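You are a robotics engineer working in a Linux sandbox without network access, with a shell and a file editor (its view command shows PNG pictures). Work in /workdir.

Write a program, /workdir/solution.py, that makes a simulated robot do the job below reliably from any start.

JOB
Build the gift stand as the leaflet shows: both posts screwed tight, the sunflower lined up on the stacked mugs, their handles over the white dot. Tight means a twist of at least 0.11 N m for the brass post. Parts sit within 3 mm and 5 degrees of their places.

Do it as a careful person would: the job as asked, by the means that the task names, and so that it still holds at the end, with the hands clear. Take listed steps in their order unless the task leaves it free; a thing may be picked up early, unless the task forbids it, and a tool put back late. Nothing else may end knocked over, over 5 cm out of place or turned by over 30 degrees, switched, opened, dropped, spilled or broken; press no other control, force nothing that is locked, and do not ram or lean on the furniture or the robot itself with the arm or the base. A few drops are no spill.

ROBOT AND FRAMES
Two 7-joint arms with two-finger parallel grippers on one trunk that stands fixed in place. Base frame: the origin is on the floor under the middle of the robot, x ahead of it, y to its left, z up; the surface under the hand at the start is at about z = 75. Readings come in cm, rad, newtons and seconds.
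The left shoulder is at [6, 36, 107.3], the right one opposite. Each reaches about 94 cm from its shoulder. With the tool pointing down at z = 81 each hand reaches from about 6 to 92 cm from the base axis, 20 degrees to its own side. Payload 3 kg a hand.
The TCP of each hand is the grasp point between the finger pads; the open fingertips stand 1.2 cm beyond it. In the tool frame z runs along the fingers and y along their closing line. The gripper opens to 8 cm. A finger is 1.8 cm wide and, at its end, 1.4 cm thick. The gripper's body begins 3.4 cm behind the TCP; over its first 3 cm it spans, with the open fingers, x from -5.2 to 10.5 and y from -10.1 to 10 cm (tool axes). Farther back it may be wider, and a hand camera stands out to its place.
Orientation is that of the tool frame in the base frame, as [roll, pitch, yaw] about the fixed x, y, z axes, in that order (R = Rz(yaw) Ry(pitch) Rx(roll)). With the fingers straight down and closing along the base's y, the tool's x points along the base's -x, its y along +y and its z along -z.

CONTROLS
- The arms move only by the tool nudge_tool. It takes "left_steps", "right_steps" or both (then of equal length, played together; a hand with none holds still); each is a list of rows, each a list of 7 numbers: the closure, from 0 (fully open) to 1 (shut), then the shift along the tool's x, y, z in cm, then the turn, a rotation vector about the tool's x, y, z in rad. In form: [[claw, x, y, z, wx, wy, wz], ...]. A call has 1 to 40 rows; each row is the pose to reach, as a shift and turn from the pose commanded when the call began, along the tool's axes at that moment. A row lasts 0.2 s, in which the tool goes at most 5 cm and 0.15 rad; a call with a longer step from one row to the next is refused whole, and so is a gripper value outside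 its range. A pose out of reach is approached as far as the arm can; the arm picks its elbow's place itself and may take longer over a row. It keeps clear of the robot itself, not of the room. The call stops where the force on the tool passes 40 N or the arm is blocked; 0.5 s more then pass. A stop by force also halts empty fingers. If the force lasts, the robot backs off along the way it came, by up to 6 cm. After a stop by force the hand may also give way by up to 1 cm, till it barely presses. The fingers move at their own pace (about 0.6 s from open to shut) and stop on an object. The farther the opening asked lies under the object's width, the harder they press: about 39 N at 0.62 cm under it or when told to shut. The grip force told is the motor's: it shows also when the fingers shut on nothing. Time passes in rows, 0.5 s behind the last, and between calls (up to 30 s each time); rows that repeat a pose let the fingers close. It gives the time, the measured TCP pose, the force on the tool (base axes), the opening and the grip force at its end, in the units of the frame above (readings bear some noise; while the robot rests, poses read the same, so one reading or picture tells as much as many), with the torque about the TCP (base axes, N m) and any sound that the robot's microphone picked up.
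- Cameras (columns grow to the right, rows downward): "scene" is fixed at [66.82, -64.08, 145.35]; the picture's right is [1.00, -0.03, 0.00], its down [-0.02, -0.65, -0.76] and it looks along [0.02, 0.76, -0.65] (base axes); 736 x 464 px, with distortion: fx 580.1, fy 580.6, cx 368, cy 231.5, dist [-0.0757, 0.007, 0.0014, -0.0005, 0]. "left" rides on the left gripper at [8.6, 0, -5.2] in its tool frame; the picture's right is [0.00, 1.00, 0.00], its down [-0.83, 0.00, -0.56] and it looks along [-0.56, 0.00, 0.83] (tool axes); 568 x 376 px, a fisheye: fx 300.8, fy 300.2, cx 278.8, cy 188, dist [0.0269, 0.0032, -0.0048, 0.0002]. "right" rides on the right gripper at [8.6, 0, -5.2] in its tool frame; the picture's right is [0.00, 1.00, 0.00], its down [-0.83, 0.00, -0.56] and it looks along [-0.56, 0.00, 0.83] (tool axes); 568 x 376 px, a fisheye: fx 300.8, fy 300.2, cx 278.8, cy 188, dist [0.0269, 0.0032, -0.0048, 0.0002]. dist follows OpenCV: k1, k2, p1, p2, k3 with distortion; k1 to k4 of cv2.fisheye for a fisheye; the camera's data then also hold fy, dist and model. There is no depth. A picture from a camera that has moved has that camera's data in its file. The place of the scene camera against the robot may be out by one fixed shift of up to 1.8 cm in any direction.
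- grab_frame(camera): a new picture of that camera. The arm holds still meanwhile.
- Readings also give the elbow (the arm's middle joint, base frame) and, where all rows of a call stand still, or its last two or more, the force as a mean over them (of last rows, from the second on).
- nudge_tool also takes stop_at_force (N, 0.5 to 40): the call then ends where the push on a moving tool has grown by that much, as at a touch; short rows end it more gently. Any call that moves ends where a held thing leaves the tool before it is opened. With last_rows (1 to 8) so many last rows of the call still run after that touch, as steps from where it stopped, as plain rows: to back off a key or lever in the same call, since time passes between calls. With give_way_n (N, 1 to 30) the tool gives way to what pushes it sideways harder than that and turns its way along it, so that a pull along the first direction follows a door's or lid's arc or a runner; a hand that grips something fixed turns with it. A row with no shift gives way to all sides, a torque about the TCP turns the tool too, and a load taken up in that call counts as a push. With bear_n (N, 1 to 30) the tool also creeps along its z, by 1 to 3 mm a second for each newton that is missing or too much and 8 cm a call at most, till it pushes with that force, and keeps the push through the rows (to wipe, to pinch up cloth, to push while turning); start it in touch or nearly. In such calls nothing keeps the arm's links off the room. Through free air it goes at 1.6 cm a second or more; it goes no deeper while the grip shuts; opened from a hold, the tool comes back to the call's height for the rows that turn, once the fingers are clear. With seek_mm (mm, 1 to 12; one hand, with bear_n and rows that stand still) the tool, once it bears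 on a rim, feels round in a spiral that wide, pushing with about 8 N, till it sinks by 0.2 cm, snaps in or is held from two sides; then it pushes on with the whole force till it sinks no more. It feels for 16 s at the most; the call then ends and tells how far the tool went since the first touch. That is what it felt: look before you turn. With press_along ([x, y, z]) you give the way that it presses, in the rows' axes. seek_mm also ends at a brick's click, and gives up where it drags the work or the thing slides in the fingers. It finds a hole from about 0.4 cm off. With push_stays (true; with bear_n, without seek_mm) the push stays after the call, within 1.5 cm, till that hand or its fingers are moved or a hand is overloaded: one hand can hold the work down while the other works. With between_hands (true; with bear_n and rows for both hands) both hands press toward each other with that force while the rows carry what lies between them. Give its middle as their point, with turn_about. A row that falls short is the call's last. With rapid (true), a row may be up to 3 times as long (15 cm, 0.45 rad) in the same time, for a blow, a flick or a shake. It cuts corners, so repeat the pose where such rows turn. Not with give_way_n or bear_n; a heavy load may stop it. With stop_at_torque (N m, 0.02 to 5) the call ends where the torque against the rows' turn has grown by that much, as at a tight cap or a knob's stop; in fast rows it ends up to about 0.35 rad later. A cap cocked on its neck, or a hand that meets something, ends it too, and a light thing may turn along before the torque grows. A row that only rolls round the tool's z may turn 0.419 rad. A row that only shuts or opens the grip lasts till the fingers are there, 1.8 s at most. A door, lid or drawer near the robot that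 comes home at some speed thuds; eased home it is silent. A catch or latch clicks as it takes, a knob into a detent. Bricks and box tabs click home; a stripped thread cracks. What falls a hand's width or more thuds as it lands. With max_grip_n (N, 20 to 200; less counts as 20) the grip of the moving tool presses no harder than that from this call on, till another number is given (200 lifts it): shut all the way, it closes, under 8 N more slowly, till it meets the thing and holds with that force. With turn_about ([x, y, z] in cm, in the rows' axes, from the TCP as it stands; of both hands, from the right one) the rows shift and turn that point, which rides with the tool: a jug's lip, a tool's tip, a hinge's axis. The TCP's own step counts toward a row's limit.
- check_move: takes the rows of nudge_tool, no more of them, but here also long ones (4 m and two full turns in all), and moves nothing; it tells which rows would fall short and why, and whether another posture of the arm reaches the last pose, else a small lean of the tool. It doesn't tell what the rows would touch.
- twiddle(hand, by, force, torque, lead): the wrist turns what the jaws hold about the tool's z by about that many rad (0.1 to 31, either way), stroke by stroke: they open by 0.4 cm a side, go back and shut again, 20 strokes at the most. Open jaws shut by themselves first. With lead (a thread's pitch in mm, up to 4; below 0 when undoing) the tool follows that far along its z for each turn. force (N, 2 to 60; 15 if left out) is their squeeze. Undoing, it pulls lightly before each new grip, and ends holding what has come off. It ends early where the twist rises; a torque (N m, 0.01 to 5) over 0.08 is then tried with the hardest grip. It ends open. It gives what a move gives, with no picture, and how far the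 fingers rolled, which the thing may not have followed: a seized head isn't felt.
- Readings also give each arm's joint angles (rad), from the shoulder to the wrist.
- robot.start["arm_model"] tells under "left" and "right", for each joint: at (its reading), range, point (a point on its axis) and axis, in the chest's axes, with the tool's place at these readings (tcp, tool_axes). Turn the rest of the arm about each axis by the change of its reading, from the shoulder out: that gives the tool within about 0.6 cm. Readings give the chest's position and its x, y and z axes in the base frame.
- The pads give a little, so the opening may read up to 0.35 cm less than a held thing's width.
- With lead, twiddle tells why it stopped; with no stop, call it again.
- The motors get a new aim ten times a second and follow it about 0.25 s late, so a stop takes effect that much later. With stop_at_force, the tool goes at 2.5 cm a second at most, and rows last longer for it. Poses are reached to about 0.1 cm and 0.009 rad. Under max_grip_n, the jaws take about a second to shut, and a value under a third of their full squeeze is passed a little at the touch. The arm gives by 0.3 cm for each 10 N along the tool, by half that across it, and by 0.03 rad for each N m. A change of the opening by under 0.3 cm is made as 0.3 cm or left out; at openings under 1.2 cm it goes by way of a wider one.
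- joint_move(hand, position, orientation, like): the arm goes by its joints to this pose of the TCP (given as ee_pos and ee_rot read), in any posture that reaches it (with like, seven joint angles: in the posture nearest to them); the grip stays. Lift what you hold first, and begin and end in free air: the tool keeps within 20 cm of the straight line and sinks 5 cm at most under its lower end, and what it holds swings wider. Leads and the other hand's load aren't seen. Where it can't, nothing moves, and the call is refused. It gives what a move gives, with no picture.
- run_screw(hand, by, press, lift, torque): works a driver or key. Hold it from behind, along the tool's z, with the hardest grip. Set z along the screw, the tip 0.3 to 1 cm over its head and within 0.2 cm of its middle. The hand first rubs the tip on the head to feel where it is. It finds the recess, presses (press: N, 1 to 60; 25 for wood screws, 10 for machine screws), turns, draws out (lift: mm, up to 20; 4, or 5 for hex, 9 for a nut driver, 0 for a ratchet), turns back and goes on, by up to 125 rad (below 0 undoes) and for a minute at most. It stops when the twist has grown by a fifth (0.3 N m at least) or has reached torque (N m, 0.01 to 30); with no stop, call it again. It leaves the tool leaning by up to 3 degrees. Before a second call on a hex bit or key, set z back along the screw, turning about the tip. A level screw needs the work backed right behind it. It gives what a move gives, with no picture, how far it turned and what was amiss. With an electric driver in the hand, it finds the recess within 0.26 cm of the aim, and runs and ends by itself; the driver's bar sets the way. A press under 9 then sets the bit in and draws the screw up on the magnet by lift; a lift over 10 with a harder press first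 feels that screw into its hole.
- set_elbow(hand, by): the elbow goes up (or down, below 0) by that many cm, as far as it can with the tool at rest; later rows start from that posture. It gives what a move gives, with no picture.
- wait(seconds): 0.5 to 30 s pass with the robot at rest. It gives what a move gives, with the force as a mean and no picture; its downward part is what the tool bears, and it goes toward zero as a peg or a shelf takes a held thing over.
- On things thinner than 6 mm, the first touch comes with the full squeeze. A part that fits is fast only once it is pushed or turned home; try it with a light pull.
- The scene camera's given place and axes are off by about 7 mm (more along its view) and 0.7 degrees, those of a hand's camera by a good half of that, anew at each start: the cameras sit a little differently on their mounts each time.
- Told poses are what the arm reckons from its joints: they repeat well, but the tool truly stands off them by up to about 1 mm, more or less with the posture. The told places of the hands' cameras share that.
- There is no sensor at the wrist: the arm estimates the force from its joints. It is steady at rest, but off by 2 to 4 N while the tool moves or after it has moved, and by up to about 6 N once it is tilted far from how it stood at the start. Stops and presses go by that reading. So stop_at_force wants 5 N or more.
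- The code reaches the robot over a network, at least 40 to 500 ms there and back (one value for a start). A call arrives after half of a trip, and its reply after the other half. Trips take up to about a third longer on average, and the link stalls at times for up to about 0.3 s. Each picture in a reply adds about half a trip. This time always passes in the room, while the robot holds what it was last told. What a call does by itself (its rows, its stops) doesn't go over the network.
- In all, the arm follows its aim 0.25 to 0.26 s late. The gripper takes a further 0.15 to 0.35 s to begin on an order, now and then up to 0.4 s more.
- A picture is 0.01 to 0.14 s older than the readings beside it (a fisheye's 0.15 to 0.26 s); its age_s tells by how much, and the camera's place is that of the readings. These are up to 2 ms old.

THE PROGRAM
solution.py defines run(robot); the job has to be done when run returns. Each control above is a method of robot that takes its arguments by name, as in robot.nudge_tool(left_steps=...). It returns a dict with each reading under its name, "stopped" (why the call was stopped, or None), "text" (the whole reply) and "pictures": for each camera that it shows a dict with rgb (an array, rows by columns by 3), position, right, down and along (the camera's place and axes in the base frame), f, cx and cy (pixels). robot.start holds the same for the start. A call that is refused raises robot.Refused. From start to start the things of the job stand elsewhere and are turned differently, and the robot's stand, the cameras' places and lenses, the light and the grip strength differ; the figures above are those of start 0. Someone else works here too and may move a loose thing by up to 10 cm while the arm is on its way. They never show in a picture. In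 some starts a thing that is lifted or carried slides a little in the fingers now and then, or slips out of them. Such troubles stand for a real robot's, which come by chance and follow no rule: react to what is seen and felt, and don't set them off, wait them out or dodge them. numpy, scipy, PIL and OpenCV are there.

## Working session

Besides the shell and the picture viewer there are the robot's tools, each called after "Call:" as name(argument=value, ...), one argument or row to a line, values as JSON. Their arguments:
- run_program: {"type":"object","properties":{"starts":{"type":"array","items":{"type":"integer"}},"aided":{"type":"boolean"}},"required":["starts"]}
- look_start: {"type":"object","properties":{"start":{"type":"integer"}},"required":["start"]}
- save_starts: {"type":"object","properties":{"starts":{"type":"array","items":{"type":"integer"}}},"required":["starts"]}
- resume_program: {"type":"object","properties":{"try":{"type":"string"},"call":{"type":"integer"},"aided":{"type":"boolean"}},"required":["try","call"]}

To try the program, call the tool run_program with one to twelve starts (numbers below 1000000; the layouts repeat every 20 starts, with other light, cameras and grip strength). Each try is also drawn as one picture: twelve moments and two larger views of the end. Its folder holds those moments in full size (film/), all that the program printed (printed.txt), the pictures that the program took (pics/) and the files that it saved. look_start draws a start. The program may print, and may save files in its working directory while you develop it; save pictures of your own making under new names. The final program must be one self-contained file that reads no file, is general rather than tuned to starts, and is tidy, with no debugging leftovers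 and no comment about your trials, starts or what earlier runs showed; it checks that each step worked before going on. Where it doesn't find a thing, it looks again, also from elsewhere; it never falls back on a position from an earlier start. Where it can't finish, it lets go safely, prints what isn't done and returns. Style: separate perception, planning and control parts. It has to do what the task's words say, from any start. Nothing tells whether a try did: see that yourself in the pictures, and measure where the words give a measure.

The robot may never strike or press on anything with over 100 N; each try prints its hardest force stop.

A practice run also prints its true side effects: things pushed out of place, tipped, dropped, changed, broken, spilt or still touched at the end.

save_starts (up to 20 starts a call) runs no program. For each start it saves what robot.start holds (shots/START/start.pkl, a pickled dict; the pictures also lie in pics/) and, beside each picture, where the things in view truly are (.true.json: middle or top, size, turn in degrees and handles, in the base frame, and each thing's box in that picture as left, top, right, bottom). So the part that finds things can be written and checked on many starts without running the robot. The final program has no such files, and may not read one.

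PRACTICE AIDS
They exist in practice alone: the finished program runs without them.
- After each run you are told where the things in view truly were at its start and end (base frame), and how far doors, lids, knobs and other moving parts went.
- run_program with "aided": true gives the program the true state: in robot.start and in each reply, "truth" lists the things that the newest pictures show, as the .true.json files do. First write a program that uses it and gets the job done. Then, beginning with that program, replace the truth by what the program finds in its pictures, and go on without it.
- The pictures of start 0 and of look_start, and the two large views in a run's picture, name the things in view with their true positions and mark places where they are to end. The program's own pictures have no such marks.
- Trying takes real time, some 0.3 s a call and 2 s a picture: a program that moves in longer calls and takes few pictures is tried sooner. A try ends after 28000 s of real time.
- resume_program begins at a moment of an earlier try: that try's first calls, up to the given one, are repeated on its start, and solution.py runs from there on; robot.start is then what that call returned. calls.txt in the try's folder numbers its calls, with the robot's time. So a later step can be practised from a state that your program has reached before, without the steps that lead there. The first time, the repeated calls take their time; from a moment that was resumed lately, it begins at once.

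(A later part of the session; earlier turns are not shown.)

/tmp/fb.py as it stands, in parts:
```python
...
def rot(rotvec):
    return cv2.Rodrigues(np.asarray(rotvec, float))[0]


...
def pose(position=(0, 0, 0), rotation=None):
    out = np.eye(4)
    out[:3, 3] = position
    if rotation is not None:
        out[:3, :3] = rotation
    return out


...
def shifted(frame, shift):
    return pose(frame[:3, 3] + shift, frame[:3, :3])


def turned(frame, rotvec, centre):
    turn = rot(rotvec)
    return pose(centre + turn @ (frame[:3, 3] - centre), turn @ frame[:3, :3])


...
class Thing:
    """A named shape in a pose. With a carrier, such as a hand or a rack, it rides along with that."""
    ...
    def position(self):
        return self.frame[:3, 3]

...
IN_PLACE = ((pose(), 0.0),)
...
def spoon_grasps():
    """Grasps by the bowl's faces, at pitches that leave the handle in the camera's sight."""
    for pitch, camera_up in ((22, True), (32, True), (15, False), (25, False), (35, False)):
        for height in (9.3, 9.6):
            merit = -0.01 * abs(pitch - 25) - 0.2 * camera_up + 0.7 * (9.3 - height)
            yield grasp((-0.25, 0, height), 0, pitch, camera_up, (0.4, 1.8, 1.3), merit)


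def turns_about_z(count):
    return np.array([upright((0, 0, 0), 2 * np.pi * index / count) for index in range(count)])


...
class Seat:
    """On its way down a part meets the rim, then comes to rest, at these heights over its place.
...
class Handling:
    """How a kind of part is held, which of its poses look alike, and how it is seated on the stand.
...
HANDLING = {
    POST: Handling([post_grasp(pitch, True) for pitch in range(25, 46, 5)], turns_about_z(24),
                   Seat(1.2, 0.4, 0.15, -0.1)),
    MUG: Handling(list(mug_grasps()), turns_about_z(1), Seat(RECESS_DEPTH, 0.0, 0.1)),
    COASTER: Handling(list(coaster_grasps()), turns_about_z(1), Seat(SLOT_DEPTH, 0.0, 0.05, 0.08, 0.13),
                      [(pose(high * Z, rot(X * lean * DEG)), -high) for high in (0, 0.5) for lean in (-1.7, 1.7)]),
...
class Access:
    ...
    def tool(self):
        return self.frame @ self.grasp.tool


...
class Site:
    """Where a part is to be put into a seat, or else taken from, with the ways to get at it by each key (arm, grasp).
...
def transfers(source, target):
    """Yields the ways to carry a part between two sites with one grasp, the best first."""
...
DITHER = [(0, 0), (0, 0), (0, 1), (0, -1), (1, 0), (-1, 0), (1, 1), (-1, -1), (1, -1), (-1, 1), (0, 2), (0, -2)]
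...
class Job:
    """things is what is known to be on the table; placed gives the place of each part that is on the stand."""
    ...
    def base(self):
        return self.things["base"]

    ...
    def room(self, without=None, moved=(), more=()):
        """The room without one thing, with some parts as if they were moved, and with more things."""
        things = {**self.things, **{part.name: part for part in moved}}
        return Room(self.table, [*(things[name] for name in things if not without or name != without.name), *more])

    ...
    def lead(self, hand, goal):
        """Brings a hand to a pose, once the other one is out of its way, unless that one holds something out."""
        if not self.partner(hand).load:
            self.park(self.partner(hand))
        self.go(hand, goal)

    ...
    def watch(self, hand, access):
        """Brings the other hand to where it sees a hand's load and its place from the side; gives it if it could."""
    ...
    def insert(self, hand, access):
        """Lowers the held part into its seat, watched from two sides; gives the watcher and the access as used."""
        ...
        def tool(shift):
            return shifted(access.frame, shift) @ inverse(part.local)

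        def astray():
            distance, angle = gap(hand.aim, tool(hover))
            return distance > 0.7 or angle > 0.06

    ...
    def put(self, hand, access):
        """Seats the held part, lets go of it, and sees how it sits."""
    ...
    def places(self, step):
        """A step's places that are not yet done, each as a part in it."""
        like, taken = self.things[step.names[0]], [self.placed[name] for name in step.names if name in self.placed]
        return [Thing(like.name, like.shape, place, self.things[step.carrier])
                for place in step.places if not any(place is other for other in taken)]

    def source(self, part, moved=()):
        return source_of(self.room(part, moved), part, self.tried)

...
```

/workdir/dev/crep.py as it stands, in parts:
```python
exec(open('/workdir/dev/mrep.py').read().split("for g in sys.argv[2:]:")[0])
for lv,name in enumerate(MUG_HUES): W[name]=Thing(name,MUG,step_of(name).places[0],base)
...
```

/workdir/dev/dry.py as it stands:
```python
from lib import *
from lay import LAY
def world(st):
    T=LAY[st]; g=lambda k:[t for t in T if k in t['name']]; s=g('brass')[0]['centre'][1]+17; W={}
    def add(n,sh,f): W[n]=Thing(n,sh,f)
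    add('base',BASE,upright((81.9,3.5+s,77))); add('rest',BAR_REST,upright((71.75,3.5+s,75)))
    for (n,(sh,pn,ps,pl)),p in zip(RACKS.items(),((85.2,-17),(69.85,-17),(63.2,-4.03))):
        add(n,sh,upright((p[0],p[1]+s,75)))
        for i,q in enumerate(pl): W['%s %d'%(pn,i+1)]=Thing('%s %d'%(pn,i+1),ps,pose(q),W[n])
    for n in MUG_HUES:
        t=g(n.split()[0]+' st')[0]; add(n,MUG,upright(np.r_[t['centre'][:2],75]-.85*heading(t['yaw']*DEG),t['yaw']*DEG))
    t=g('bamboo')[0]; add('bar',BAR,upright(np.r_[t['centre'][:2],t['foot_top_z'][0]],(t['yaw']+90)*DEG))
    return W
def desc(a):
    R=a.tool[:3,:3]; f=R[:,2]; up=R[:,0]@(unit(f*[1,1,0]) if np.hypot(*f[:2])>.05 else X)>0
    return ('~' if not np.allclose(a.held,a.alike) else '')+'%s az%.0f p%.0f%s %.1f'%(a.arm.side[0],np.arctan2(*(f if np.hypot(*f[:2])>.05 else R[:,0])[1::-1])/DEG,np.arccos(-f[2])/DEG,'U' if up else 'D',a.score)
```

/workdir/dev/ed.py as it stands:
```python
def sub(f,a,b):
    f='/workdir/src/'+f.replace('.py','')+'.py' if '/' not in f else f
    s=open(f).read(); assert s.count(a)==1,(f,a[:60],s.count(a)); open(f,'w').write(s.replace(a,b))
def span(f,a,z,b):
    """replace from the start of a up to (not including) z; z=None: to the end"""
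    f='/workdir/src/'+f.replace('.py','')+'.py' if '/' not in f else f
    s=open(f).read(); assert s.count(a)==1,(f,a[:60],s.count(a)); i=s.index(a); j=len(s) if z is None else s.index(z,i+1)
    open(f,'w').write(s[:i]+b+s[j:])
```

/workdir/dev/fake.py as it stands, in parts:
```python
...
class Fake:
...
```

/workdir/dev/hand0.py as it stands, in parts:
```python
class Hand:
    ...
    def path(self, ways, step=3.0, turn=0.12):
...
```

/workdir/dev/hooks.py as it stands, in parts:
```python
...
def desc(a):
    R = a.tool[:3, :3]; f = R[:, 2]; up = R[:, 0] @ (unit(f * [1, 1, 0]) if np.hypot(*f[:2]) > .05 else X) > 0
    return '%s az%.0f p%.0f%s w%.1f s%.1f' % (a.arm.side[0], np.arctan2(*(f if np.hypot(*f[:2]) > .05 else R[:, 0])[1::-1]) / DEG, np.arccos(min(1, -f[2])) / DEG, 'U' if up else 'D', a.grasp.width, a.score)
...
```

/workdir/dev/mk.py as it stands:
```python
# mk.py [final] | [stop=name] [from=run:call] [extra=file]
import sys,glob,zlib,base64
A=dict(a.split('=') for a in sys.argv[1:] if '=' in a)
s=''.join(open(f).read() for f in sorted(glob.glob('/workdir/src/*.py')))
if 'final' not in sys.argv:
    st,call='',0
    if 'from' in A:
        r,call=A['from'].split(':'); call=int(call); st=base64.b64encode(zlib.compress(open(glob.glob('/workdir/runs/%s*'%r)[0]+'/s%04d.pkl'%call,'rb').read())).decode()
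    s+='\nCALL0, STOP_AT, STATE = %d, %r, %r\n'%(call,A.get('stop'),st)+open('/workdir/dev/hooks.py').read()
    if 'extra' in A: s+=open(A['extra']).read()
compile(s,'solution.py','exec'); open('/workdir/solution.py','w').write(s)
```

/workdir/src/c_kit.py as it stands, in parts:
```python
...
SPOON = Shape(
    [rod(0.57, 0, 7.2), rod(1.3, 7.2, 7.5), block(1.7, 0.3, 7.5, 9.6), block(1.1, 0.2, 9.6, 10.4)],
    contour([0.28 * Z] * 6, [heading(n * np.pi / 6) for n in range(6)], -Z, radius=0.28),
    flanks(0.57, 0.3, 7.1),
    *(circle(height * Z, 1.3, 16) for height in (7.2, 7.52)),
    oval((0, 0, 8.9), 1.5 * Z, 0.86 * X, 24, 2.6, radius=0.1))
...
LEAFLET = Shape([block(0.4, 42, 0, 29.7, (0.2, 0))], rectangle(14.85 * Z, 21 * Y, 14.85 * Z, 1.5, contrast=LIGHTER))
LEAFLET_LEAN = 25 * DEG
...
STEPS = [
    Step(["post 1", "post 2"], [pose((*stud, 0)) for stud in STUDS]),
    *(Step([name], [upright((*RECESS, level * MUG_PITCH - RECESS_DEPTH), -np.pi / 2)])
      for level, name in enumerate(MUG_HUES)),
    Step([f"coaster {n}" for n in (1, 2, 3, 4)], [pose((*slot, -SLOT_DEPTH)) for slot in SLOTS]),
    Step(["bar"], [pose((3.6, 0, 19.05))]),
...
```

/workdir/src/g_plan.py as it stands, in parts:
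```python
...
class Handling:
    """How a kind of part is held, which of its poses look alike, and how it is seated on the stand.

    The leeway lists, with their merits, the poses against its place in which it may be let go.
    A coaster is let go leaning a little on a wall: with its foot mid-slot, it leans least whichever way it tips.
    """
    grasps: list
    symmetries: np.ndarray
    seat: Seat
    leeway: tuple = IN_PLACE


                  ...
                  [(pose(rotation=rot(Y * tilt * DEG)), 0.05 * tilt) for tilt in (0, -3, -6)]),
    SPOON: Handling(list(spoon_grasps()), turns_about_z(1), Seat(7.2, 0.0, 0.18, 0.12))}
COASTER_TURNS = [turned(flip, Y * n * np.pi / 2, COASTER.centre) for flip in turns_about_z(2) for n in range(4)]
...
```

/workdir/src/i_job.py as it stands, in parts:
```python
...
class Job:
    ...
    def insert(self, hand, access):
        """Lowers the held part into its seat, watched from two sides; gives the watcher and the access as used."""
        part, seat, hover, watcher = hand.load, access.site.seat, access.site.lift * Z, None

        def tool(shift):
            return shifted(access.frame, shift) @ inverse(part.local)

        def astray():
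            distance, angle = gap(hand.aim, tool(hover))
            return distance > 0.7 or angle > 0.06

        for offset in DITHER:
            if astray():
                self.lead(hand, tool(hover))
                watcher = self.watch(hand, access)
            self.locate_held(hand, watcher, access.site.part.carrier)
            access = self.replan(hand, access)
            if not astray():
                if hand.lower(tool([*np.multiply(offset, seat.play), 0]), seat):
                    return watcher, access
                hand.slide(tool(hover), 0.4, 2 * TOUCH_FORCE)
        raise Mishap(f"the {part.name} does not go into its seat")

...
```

```bash
cd /workdir; cat > /tmp/p6.py <<'E'
import sys; sys.path.insert(0,'/workdir/dev')
from ed import *
sub('i_job','''        for offset in DITHER:
            if astray():
                self.lead(hand, tool(hover))
                watcher = self.watch(hand, access)
''','''        for count, offset in enumerate(DITHER):
            if moving := astray():
                self.lead(hand, tool(hover))
            if moving or not count:
                watcher = self.watch(hand, access)
''')
sub('g_plan','''    SPOON: Handling(list(spoon_grasps()), turns_about_z(1), Seat(7.2, 0.0, 0.18, 0.12))}''',
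'''    SPOON: Handling(list(spoon_grasps()), turns_about_z(1), Seat(7.2, 0.0, 0.18, 0.12),
                    [(pose(high * Z), merit) for high, merit in ((0, 0), (0.5, -1.3))])}''')
sub('g_plan','''    A coaster is let go leaning a little on a wall: with its foot mid-slot, it leans least whichever way it tips.
''','''    A coaster is let go leaning a little on a wall: with its foot mid-slot, it leans least whichever way it tips.
    A spoon may slide down the last of its way if its neighbour leaves the fingers no room.
''')
E
./py /tmp/p6.py; cat > dev/sp.py <<'E'
from fake import *
for st in map(int,sys.argv[1:]):
    R=Fake(); job=R.job=Job(R); job.things.update(world(st))
    job.things['leaflet']=Thing('leaflet',LEAFLET,pose((99,job.base.position[1],75),rot(Y*LEAFLET_LEAN)))
    for step in STEPS[:-1]:
        for n,p in zip(step.names,step.places): job.things[n]=Thing(n,job.things[n].shape,p,job.base)
    S=STEPS[-1]; bar=job.things['bar']; sp=job.things['spoon 2']
    for a,b in ((3,1),(1,3),(2,0),(0,2)):
        for dy,tilt in ((0,0),(0.12,0),(0.2,0.02),(0.25,0.04)):
            sg=np.sign(S.places[b][1,3]-S.places[a][1,3])
            job.things['spoon 1']=Thing('spoon 1',SPOON,turned(shifted(S.places[a],sg*dy*Y),-sg*tilt*X,S.places[a][:3,3]+5*Z),bar)
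            place=Thing(sp.name,SPOON,S.places[b],bar); o=[]
            for lw in (IN_PLACE,HANDLING[SPOON].leeway):
                w=next(transfers(job.source(sp),Site(job.room(sp),place,HANDLING[SPOON].seat,lw)),None)
                o.append(w and '%s h%.1f'%(desc(w.put),w.put.held[2,3]))
            print(st,'there',S.places[a][1,3],'next',S.places[b][1,3],dy,tilt,o)
E
(./py dev/sp.py 7 & ./py dev/sp.py 0 >/tmp/o0; wait; cat /tmp/o0)
```

```text
7 there -10.7 next -8.0 0 0 ['l az0 p35D 1.3 h0.0', 'l az0 p35D 1.3 h0.0']
7 there -10.7 next -8.0 0.12 0 [None, '~l az0 p35D 0.1 h0.5']
7 there -10.7 next -8.0 0.2 0.02 [None, '~l az0 p35D -0.3 h0.5']
7 there -10.7 next -8.0 0.25 0.04 [None, None]
7 there -8.0 next -10.7 0 0 ['l az0 p35D 1.3 h0.0', 'l az0 p35D 1.3 h0.0']
7 there -8.0 next -10.7 0.12 0 [None, '~l az0 p35D 0.1 h0.5']
7 there -8.0 next -10.7 0.2 0.02 [None, '~l az0 p35D -0.3 h0.5']
7 there -8.0 next -10.7 0.25 0.04 [None, None]
7 there 10.7 next 8.0 0 0 ['l az0 p25D 1.4 h0.0', 'l az0 p25D 1.4 h0.0']
7 there 10.7 next 8.0 0.12 0 [None, '~l az0 p25D 0.2 h0.5']
7 there 10.7 next 8.0 0.2 0.02 [None, '~l az0 p25D -0.2 h0.5']
7 there 10.7 next 8.0 0.25 0.04 [None, None]
7 there 8.0 next 10.7 0 0 ['l az0 p25D 1.4 h0.0', 'l az0 p25D 1.4 h0.0']
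7 there 8.0 next 10.7 0.12 0 [None, '~l az0 p25D 0.2 h0.5']
7 there 8.0 next 10.7 0.2 0.02 [None, '~l az0 p25D -0.2 h0.5']
7 there 8.0 next 10.7 0.25 0.04 [None, None]
0 there -10.7 next -8.0 0 0 ['r az0 p35D 1.3 h0.0', 'r az0 p35D 1.3 h0.0']
0 there -10.7 next -8.0 0.12 0 [None, '~r az0 p35D 0.1 h0.5']
0 there -10.7 next -8.0 0.2 0.02 [None, '~r az0 p35D -0.3 h0.5']
0 there -10.7 next -8.0 0.25 0.04 [None, None]
0 there -8.0 next -10.7 0 0 ['r az0 p25D 1.2 h0.0', 'r az0 p25D 1.2 h0.0']
0 there -8.0 next -10.7 0.12 0 [None, '~r az0 p35D 0.1 h0.5']
0 there -8.0 next -10.7 0.2 0.02 [None, '~r az0 p35D -0.3 h0.5']
0 there -8.0 next -10.7 0.25 0.04 [None, None]
0 there 10.7 next 8.0 0 0 ['l az0 p25D 1.4 h0.0', 'l az0 p25D 1.4 h0.0']
0 there 10.7 next 8.0 0.12 0 [None, '~l az0 p25D 0.2 h0.5']
0 there 10.7 next 8.0 0.2 0.02 [None, '~l az0 p25D -0.2 h0.5']
0 there 10.7 next 8.0 0.25 0.04 [None, None]
0 there 8.0 next 10.7 0 0 ['l az0 p25D 1.4 h0.0', 'l az0 p25D 1.4 h0.0']
0 there 8.0 next 10.7 0.12 0 [None, '~l az0 p25D 0.2 h0.5']
0 there 8.0 next 10.7 0.2 0.02 [None, '~l az0 p25D -0.2 h0.5']
0 there 8.0 next 10.7 0.25 0.04 [None, None]
```

```bash
cd /workdir && diff <(cat /tmp/src_bak_10/*.py) <(cat src/*.py); cmp solution.py /tmp/final_C.py && echo same
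```

```text
1428a1429
>     A spoon may slide down the last of its way if its neighbour leaves the fingers no room.
1445c1446,1447
<     SPOON: Handling(list(spoon_grasps()), turns_about_z(1), Seat(7.2, 0.0, 0.18, 0.12))}
---
>     SPOON: Handling(list(spoon_grasps()), turns_about_z(1), Seat(7.2, 0.0, 0.18, 0.12),
>                     [(pose(high * Z), merit) for high, merit in ((0, 0), (0.5, -1.3))])}
2312,2313c2314,2315
<         for offset in DITHER:
<             if astray():
---
>         for count, offset in enumerate(DITHER):
>             if moving := astray():
2314a2317
>             if moving or not count:
same
```

```bash
cd /workdir && sed -n 1415,1450p <(cat src/*.py); sed -n 2285,2350p <(cat src/*.py)
```

```text
    """
    rim: float
    rest: float
    play: float
    last: float = -0.5
    sway: float = 0.0


@dataclass
class Handling:
    """How a kind of part is held, which of its poses look alike, and how it is seated on the stand.

    The leeway lists, with their merits, the poses against its place in which it may be let go.
    A coaster is let go leaning a little on a wall: with its foot mid-slot, it leans least whichever way it tips.
    A spoon may slide down the last of its way if its neighbour leaves the fingers no room.
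    """
    grasps: list
    symmetries: np.ndarray
    seat: Seat
    leeway: tuple = IN_PLACE


TABLE_SEAT = Seat(0.0, 0.0, 0.5)
HANDLING = {
    POST: Handling([post_grasp(pitch, True) for pitch in range(25, 46, 5)], turns_about_z(24),
                   Seat(1.2, 0.4, 0.15, -0.1)),
    MUG: Handling(list(mug_grasps()), turns_about_z(1), Seat(RECESS_DEPTH, 0.0, 0.1)),
    COASTER: Handling(list(coaster_grasps()), turns_about_z(1), Seat(SLOT_DEPTH, 0.0, 0.05, 0.08, 0.13),
                      [(pose(high * Z, rot(X * lean * DEG)), -high) for high in (0, 0.5) for lean in (-1.7, 1.7)]),
    BAR: Handling(list(bar_grasps()), turns_about_z(2), Seat(1.5, 0.0, 0.1),
                  [(pose(rotation=rot(Y * tilt * DEG)), 0.05 * tilt) for tilt in (0, -3, -6)]),
    SPOON: Handling(list(spoon_grasps()), turns_about_z(1), Seat(7.2, 0.0, 0.18, 0.12),
                    [(pose(high * Z), merit) for high, merit in ((0, 0), (0.5, -1.3))])}
COASTER_TURNS = [turned(flip, Y * n * np.pi / 2, COASTER.centre) for flip in turns_about_z(2) for n in range(4)]
LIKE_POSES = {**{shape: handling.symmetries for shape, handling in HANDLING.items()},
              POST: turns_about_z(12), SPOON: turns_about_z(2), COASTER: COASTER_TURNS}
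        if abs(hand.width - grasp.width + 0.1) > 0.35:
            hand.release(grasp.opening, access.retreat)
            raise Mishap(f"the fingers did not get hold of the {part.name}", lost=None if part.carrier else part)
        if part is (giver := self.partner(hand)).load:
            giver.release(giver.grasp.release, -STAND_OFF * giver.aim[:3, 2])
        hand.take(part, grasp)
        return hand

    def replan(self, hand, access):
        """An access that suits the way in which the part really lies in the fingers."""
        held = replace(access.grasp, tool=inverse(hand.load.local))
        distance, angle = gap(held.tool, access.grasp.tool)
        if distance > 0.4 or angle > 0.06:
            access = access.site.access_as_held(hand.arm, held)
        if not access:
            raise Mishap(f"the {hand.load.name} has slid too far in the fingers")
        return access

    def insert(self, hand, access):
        """Lowers the held part into its seat, watched from two sides; gives the watcher and the access as used."""
        part, seat, hover, watcher = hand.load, access.site.seat, access.site.lift * Z, None

        def tool(shift):
            return shifted(access.frame, shift) @ inverse(part.local)

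        def astray():
            distance, angle = gap(hand.aim, tool(hover))
            return distance > 0.7 or angle > 0.06

        for count, offset in enumerate(DITHER):
            if moving := astray():
                self.lead(hand, tool(hover))
            if moving or not count:
                watcher = self.watch(hand, access)
            self.locate_held(hand, watcher, access.site.part.carrier)
            access = self.replan(hand, access)
            if not astray():
                if hand.lower(tool([*np.multiply(offset, seat.play), 0]), seat):
                    return watcher, access
                hand.slide(tool(hover), 0.4, 2 * TOUCH_FORCE)
        raise Mishap(f"the {part.name} does not go into its seat")

    def put(self, hand, access):
        """Seats the held part, lets go of it, and sees how it sits."""
        part, site = hand.load, access.site
        watcher, access = self.insert(hand, access)
        if site.seat.sway:
            lean = (access.frame @ inverse(access.alike))[:3, 2] - site.part.frame[:3, 2]
            hand.slide(shifted(hand.aim, site.seat.sway * unit(lean)))
        hand.release(access.grasp.release, access.retreat)
        part.frame = part.frame @ inverse(access.alike)
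        part.ride(site.part.carrier)
        views = self.inspect([hand, watcher], part.carrier)
        if track_seated(views, part, shifted(site.part.frame, site.seat.rest * Z)) < LEAST_BELIEF:
            raise Mishap(f"the {part.name} did not stay where it was put", lost=part)

    def put_back(self, hand, access):
        """Puts the held part where it was taken from or, failing that, sets it down there by feel."""
        part = hand.load
        try:
            track_held([self.look(hand), self.look()], part)
            self.put(hand, self.replan(hand, access))
        except Mishap:
            if not hand.load:
                raise
            self.lead(hand, shifted(access.tool, (access.site.lift + SLIDE_ROOM) * Z))
```

```bash
cd /workdir && ./py dev/mk.py final && awk 'length>120' solution.py; cp solution.py /tmp/final_D.py; timeout 150 ./py dev/fake.py 7 2>&1 | tail -15
```

```text
7 cpu 53 sim 1192 blue STAGE@[79. 34. 45.][l az7 p30U 2.3 > l az-105 p30U 2.4]; spoon 2[l az0 p35D 2.1 > l az0 p35D 1.3]; spoon 4[l az0 p25D 2.5 > l az0 p25D 1.4]
```

Call:
run_program(
  starts=[187,183,190,193],
)

```text
start 187: the program ran to its end; ended at 1919 s after 854 calls; force stops 0; side effects: none; picture: runs/040_start187/film.png
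truly, at the start (base frame, cm): green stacking mug middle [82.2, 33.3, 77.5], turned 89.0 degrees; teal stacking mug middle [62.9, 22.2, 77.5], turned -122.0 degrees; blue stacking mug middle [91.7, 33.7, 77.5], turned 157.0 degrees; orange stacking mug middle [67.2, 33.5, 77.5], turned -161.0 degrees; bamboo bar middle [71.5, 15.5, 76.8], turned -91.0 degrees; sunflower coaster middle [63.2, 10.9, 78.9], turned 90.0 degrees; mocha spoon middle [64.9, -7.0, 80.6], turned -90.0 degrees; sunflower coaster middle [63.2, 7.6, 78.9], turned 90.0 degrees; mocha spoon middle [68.2, -7.0, 80.6], turned -90.0 degrees; sunflower coaster middle [63.2, 4.3, 78.9], turned 90.0 degrees; mocha spoon middle [71.5, -7.0, 80.6], turned -90.0 degrees; sunflower coaster middle [63.2, 1.0, 78.9], turned 90.0 degrees; mocha spoon middle [74.8, -7.0, 80.6], turned -90.0 degrees; brass post middle [81.8, -7.0, 85.7], turned -90.0 degrees; brass post middle [88.6, -7.0, 85.7], turned -90.0 degrees; cream tape roll middle [64.2, -20.7, 75.9], turned -90.0 degrees
truly, at the end (base frame, cm): green stacking mug middle [80.7, 12.7, 79.0], turned -91.0 degrees; teal stacking mug middle [80.6, 12.7, 83.5], turned -90.0 degrees; blue stacking mug middle [80.6, 12.7, 88.0], turned -89.0 degrees; orange stacking mug middle [80.6, 12.6, 92.5], turned -91.0 degrees; bamboo bar middle [85.7, 13.5, 96.6], turned -91.0 degrees; sunflower coaster middle [80.4, 6.1, 79.3], turned -91.0 degrees; mocha spoon middle [85.6, 2.8, 95.2], turned -90.0 degrees; sunflower coaster middle [80.3, 2.7, 79.3], turned 89.0 degrees; mocha spoon middle [85.9, 24.2, 95.2], turned -91.0 degrees; sunflower coaster middle [80.5, 24.3, 79.3], turned -91.0 degrees; mocha spoon middle [85.6, 5.5, 95.2], turned -90.0 degrees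; sunflower coaster middle [80.5, 21.3, 79.3], turned -91.0 degrees; mocha spoon middle [85.8, 21.5, 95.2], turned -90.0 degrees; brass post middle [85.7, 18.5, 87.3], turned -46.0 degrees; brass post middle [85.6, 8.5, 87.3], turned -46.0 degrees; tape spool middle [61.7, -38.0, 77.1], turned -90.0 degrees
Setback: the teal mug is not where it was.
The gift stand is built.

start 183: the program ran to its end; ended at 2109 s after 1055 calls; force stops 0; side effects: none; picture: runs/040_start183/film.png
truly, at the start (base frame, cm): green stacking mug middle [75.9, 22.4, 77.5], turned 163.0 degrees; teal stacking mug middle [61.6, 16.0, 77.5], turned -158.0 degrees; blue stacking mug middle [94.0, 27.4, 77.5], turned -17.0 degrees; orange stacking mug middle [63.9, 24.9, 77.5], turned 178.0 degrees; bamboo bar middle [71.5, 3.5, 76.8], turned -90.0 degrees; sunflower coaster middle [63.2, 0.9, 78.9], turned 90.0 degrees; mocha spoon middle [64.9, -17.0, 80.6], turned -90.0 degrees; sunflower coaster middle [63.2, -2.4, 78.9], turned 90.0 degrees; mocha spoon middle [68.2, -17.0, 80.6], turned -90.0 degrees; sunflower coaster middle [63.2, -5.6, 78.9], turned -90.0 degrees; mocha spoon middle [71.5, -17.0, 80.6], turned -90.0 degrees; sunflower coaster middle [63.2, -8.9, 78.9], turned -90.0 degrees; mocha spoon middle [74.8, -17.0, 80.6], turned -90.0 degrees; brass post middle [81.8, -17.0, 85.7], turned -90.0 degrees; brass post middle [88.6, -17.0, 85.7], turned -90.0 degrees; cream tape roll middle [64.2, -30.7, 75.9], turned -90.0 degrees
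truly, at the end (base frame, cm): green stacking mug middle [83.7, 3.5, 79.0], turned -85.0 degrees; teal stacking mug middle [83.7, 3.5, 83.5], turned -85.0 degrees; blue stacking mug middle [83.7, 3.5, 88.0], turned -85.0 degrees; orange stacking mug middle [83.7, 3.4, 92.5], turned -87.0 degrees; bamboo bar middle [88.6, 4.6, 96.6], turned -86.0 degrees; sunflower coaster middle [82.6, 15.0, 79.3], turned -86.0 degrees; mocha spoon middle [87.9, 15.3, 95.2], turned -85.0 degrees; sunflower coaster middle [82.8, 12.1, 79.3], turned -86.0 degrees; mocha spoon middle [89.3, -3.4, 95.2], turned -85.0 degrees; sunflower coaster middle [84.0, -3.1, 79.3], turned -86.0 degrees; mocha spoon middle [89.4, -6.1, 95.2], turned -86.0 degrees; sunflower coaster middle [84.2, -6.1, 79.3], turned -86.0 degrees; mocha spoon middle [88.1, 12.6, 95.2], turned -85.0 degrees; brass post middle [88.2, 9.7, 87.3], turned -129.0 degrees; brass post middle [89.0, -0.3, 87.3], turned -41.0 degrees; tape spool middle [61.7, -41.0, 77.1], turned -90.0 degrees
Setback: the post 1 did not get tight.
Setback: a stroke on the post went wrong.
Setback: the post 1 lies otherwise than planned.
Setback: the fingers met something on their way to the blue mug.
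Setback: the left arm was stopped on its way.
Setback: the orange mug lies otherwise than planned.
The gift stand is built.

start 190: the program ran to its end; ended at 1613 s after 740 calls; force stops 0; side effects: none; picture: runs/040_start190/film.png
truly, at the start (base frame, cm): green stacking mug middle [75.9, 23.9, 77.5], turned -55.0 degrees; teal stacking mug middle [61.5, 6.6, 77.5], turned 164.0 degrees; blue stacking mug middle [90.2, 22.3, 77.5], turned -108.0 degrees; orange stacking mug middle [65.7, 17.0, 77.5], turned -9.0 degrees; bamboo bar middle [77.5, -22.8, 75.6], turned -171.0 degrees; sunflower coaster middle [63.2, 0.9, 78.9], turned 90.0 degrees; mocha spoon middle [64.9, -17.0, 80.6], turned -90.0 degrees; sunflower coaster middle [63.2, -2.4, 78.9], turned 90.0 degrees; mocha spoon middle [68.2, -17.0, 80.6], turned -90.0 degrees; sunflower coaster middle [63.2, -5.7, 78.9], turned 90.0 degrees; mocha spoon middle [71.5, -17.0, 80.6], turned -90.0 degrees; sunflower coaster middle [63.2, -9.0, 78.9], turned 90.0 degrees; mocha spoon middle [74.8, -17.0, 80.6], turned -90.0 degrees; brass post middle [81.8, -17.0, 85.7], turned -90.0 degrees; brass post middle [88.6, -17.0, 85.7], turned -90.0 degrees; cream tape roll middle [64.2, -30.7, 75.9], turned -90.0 degrees
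truly, at the end (base frame, cm): green stacking mug middle [80.6, 2.7, 79.0], turned -90.0 degrees; teal stacking mug middle [80.7, 2.7, 83.5], turned -91.0 degrees; blue stacking mug middle [80.6, 2.7, 88.0], turned -91.0 degrees; orange stacking mug middle [80.7, 2.7, 92.5], turned -92.0 degrees; bamboo bar middle [85.6, 3.4, 96.6], turned -90.0 degrees; sunflower coaster middle [80.3, -7.1, 79.3], turned 179.0 degrees; mocha spoon middle [85.7, 14.1, 95.2], turned -90.0 degrees; sunflower coaster middle [80.4, 14.3, 79.3], turned -90.0 degrees; mocha spoon middle [85.5, -7.3, 95.2], turned -90.0 degrees; sunflower coaster middle [80.4, 11.3, 79.3], turned -90.0 degrees; mocha spoon middle [85.6, -4.6, 95.2], turned -90.0 degrees; sunflower coaster middle [80.4, -4.3, 79.3], turned 90.0 degrees; mocha spoon middle [85.7, 11.4, 95.2], turned -90.0 degrees; brass post middle [85.6, 8.5, 87.3], turned -155.0 degrees; brass post middle [85.6, -1.5, 87.3], turned -60.0 degrees; tape spool middle [61.7, -41.0, 77.1], turned -90.0 degrees
The gift stand is built.

start 193: the program ran to its end; ended at 855 s after 350 calls; force stops 0; side effects: none; picture: runs/040_start193/film.png
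truly, at the start (base frame, cm): green stacking mug middle [80.7, 28.2, 77.5], turned -111.0 degrees; teal stacking mug middle [60.1, 15.0, 77.5], turned 42.0 degrees; blue stacking mug middle [91.7, 27.6, 77.5], turned 33.0 degrees; orange stacking mug middle [70.4, 27.6, 77.5], turned -77.0 degrees; bamboo bar middle [71.5, 8.5, 76.8], turned -90.0 degrees; sunflower coaster middle [63.2, 5.9, 78.9], turned 90.0 degrees; mocha spoon middle [64.9, -12.0, 80.6], turned -90.0 degrees; sunflower coaster middle [63.2, 2.6, 78.9], turned 90.0 degrees; mocha spoon middle [68.2, -12.0, 80.6], turned -90.0 degrees; sunflower coaster middle [63.2, -0.7, 78.9], turned 90.0 degrees; mocha spoon middle [71.5, -12.0, 80.6], turned -90.0 degrees; sunflower coaster middle [63.2, -3.9, 78.9], turned -90.0 degrees; mocha spoon middle [74.8, -12.0, 80.6], turned -90.0 degrees; brass post middle [81.8, -12.0, 85.7], turned -90.0 degrees; brass post middle [88.6, -12.0, 85.7], turned -90.0 degrees; cream tape roll middle [64.2, -25.7, 75.9], turned -90.0 degrees
truly, at the end (base frame, cm): green stacking mug middle [80.7, 28.2, 77.5], turned -111.0 degrees; teal stacking mug middle [60.1, 15.0, 77.5], turned 42.0 degrees; blue stacking mug middle [91.7, 27.6, 77.5], turned 33.0 degrees; orange stacking mug middle [70.4, 27.6, 77.5], turned -77.0 degrees; bamboo bar middle [70.8, 7.6, 76.8], turned -81.0 degrees; sunflower coaster middle [63.2, 6.0, 78.9], turned -90.0 degrees; mocha spoon middle [64.9, -12.0, 80.6], turned -90.0 degrees; sunflower coaster middle [63.2, 2.6, 78.9], turned 90.0 degrees; mocha spoon middle [68.2, -12.0, 80.6], turned -90.0 degrees; sunflower coaster middle [63.2, -0.7, 78.9], turned 90.0 degrees; mocha spoon middle [71.5, -12.0, 80.6], turned -90.0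 degrees; sunflower coaster middle [63.2, -3.9, 78.9], turned -90.0 degrees; mocha spoon middle [74.8, -12.0, 80.6], turned -90.0 degrees; brass post middle [85.6, 13.6, 87.3], turned -29.0 degrees; brass post middle [66.0, -9.2, 76.0], turned 105.0 degrees; tape spool middle [61.7, -43.0, 77.1], turned -90.0 degrees
Setback: the post 2 slipped out of the fingers.
Setback: the post 2 was not found.
Setback: no grasp brings the post 2 to its place.
Setback: no grasp brings the post 2 to its place.
Setback: no grasp brings the post 2 to its place.
Stopped: no grasp brings the post 2 to its place.
Not done: post 2, green mug, teal mug, blue mug, orange mug, coaster 1, coaster 2, coaster 3, coaster 4, bar, spoon 1, spoon 2, spoon 3, spoon 4.
```

```bash
cd /workdir; cmp solution.py /tmp/final_D.py && echo same; ls runs/040_start190/film runs/040_start193/film; cat runs/040_start193/printed.txt
```

```text
same
runs/040_start190/film:
00_0s.png
01_33s.png
02_109s.png
03_171s.png
04_237s.png
05_394s.png
06_551s.png
07_841s.png
08_983s.png
09_1149s.png
10_1422s.png
11_1613s.png

runs/040_start193/film:
00_0s.png
01_38s.png
02_64s.png
03_123s.png
04_174s.png
05_223s.png
06_312s.png
07_397s.png
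08_537s.png
09_708s.png
10_751s.png
11_855s.png
Setback: the post 2 slipped out of the fingers.
Setback: the post 2 was not found.
Setback: no grasp brings the post 2 to its place.
Setback: no grasp brings the post 2 to its place.
Setback: no grasp brings the post 2 to its place.
Stopped: no grasp brings the post 2 to its place.
Not done: post 2, green mug, teal mug, blue mug, orange mug, coaster 1, coaster 2, coaster 3, coaster 4, bar, spoon 1, spoon 2, spoon 3, spoon 4.
```

View /workdir/runs/040_start193/film.png

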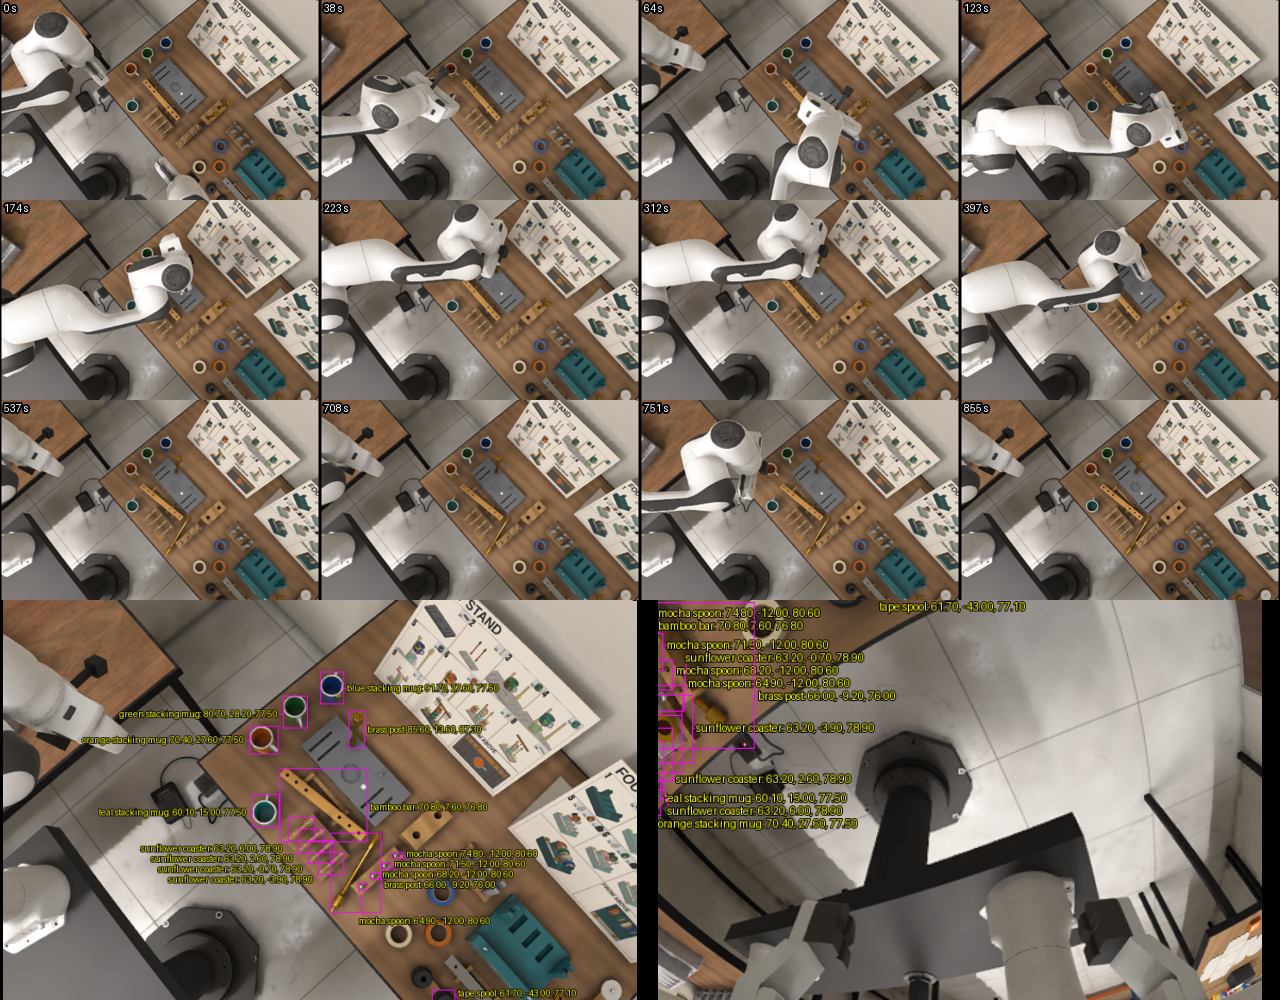

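View /workdir/runs/040_start190/film.png

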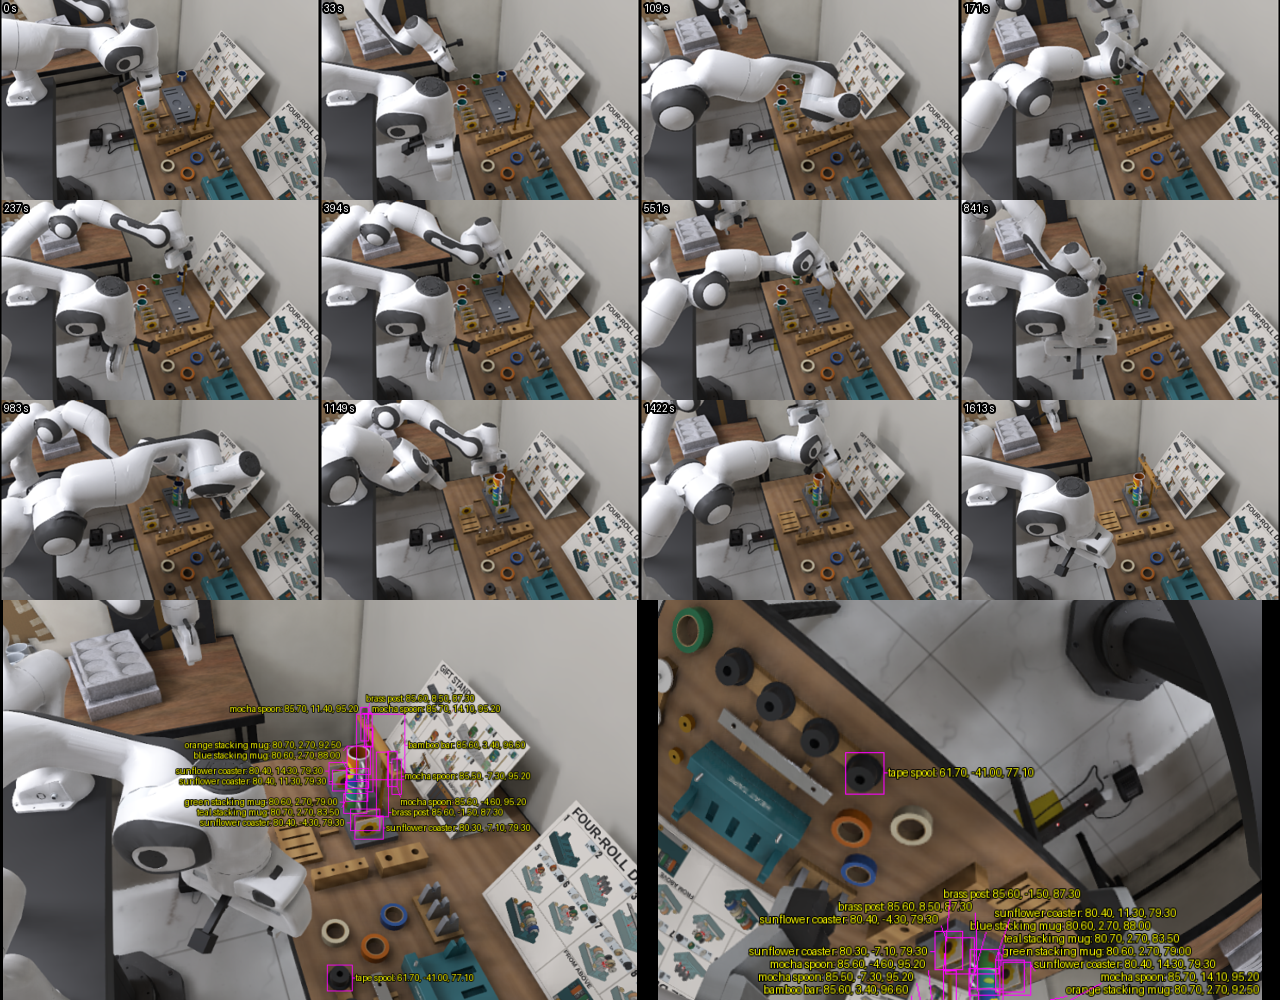

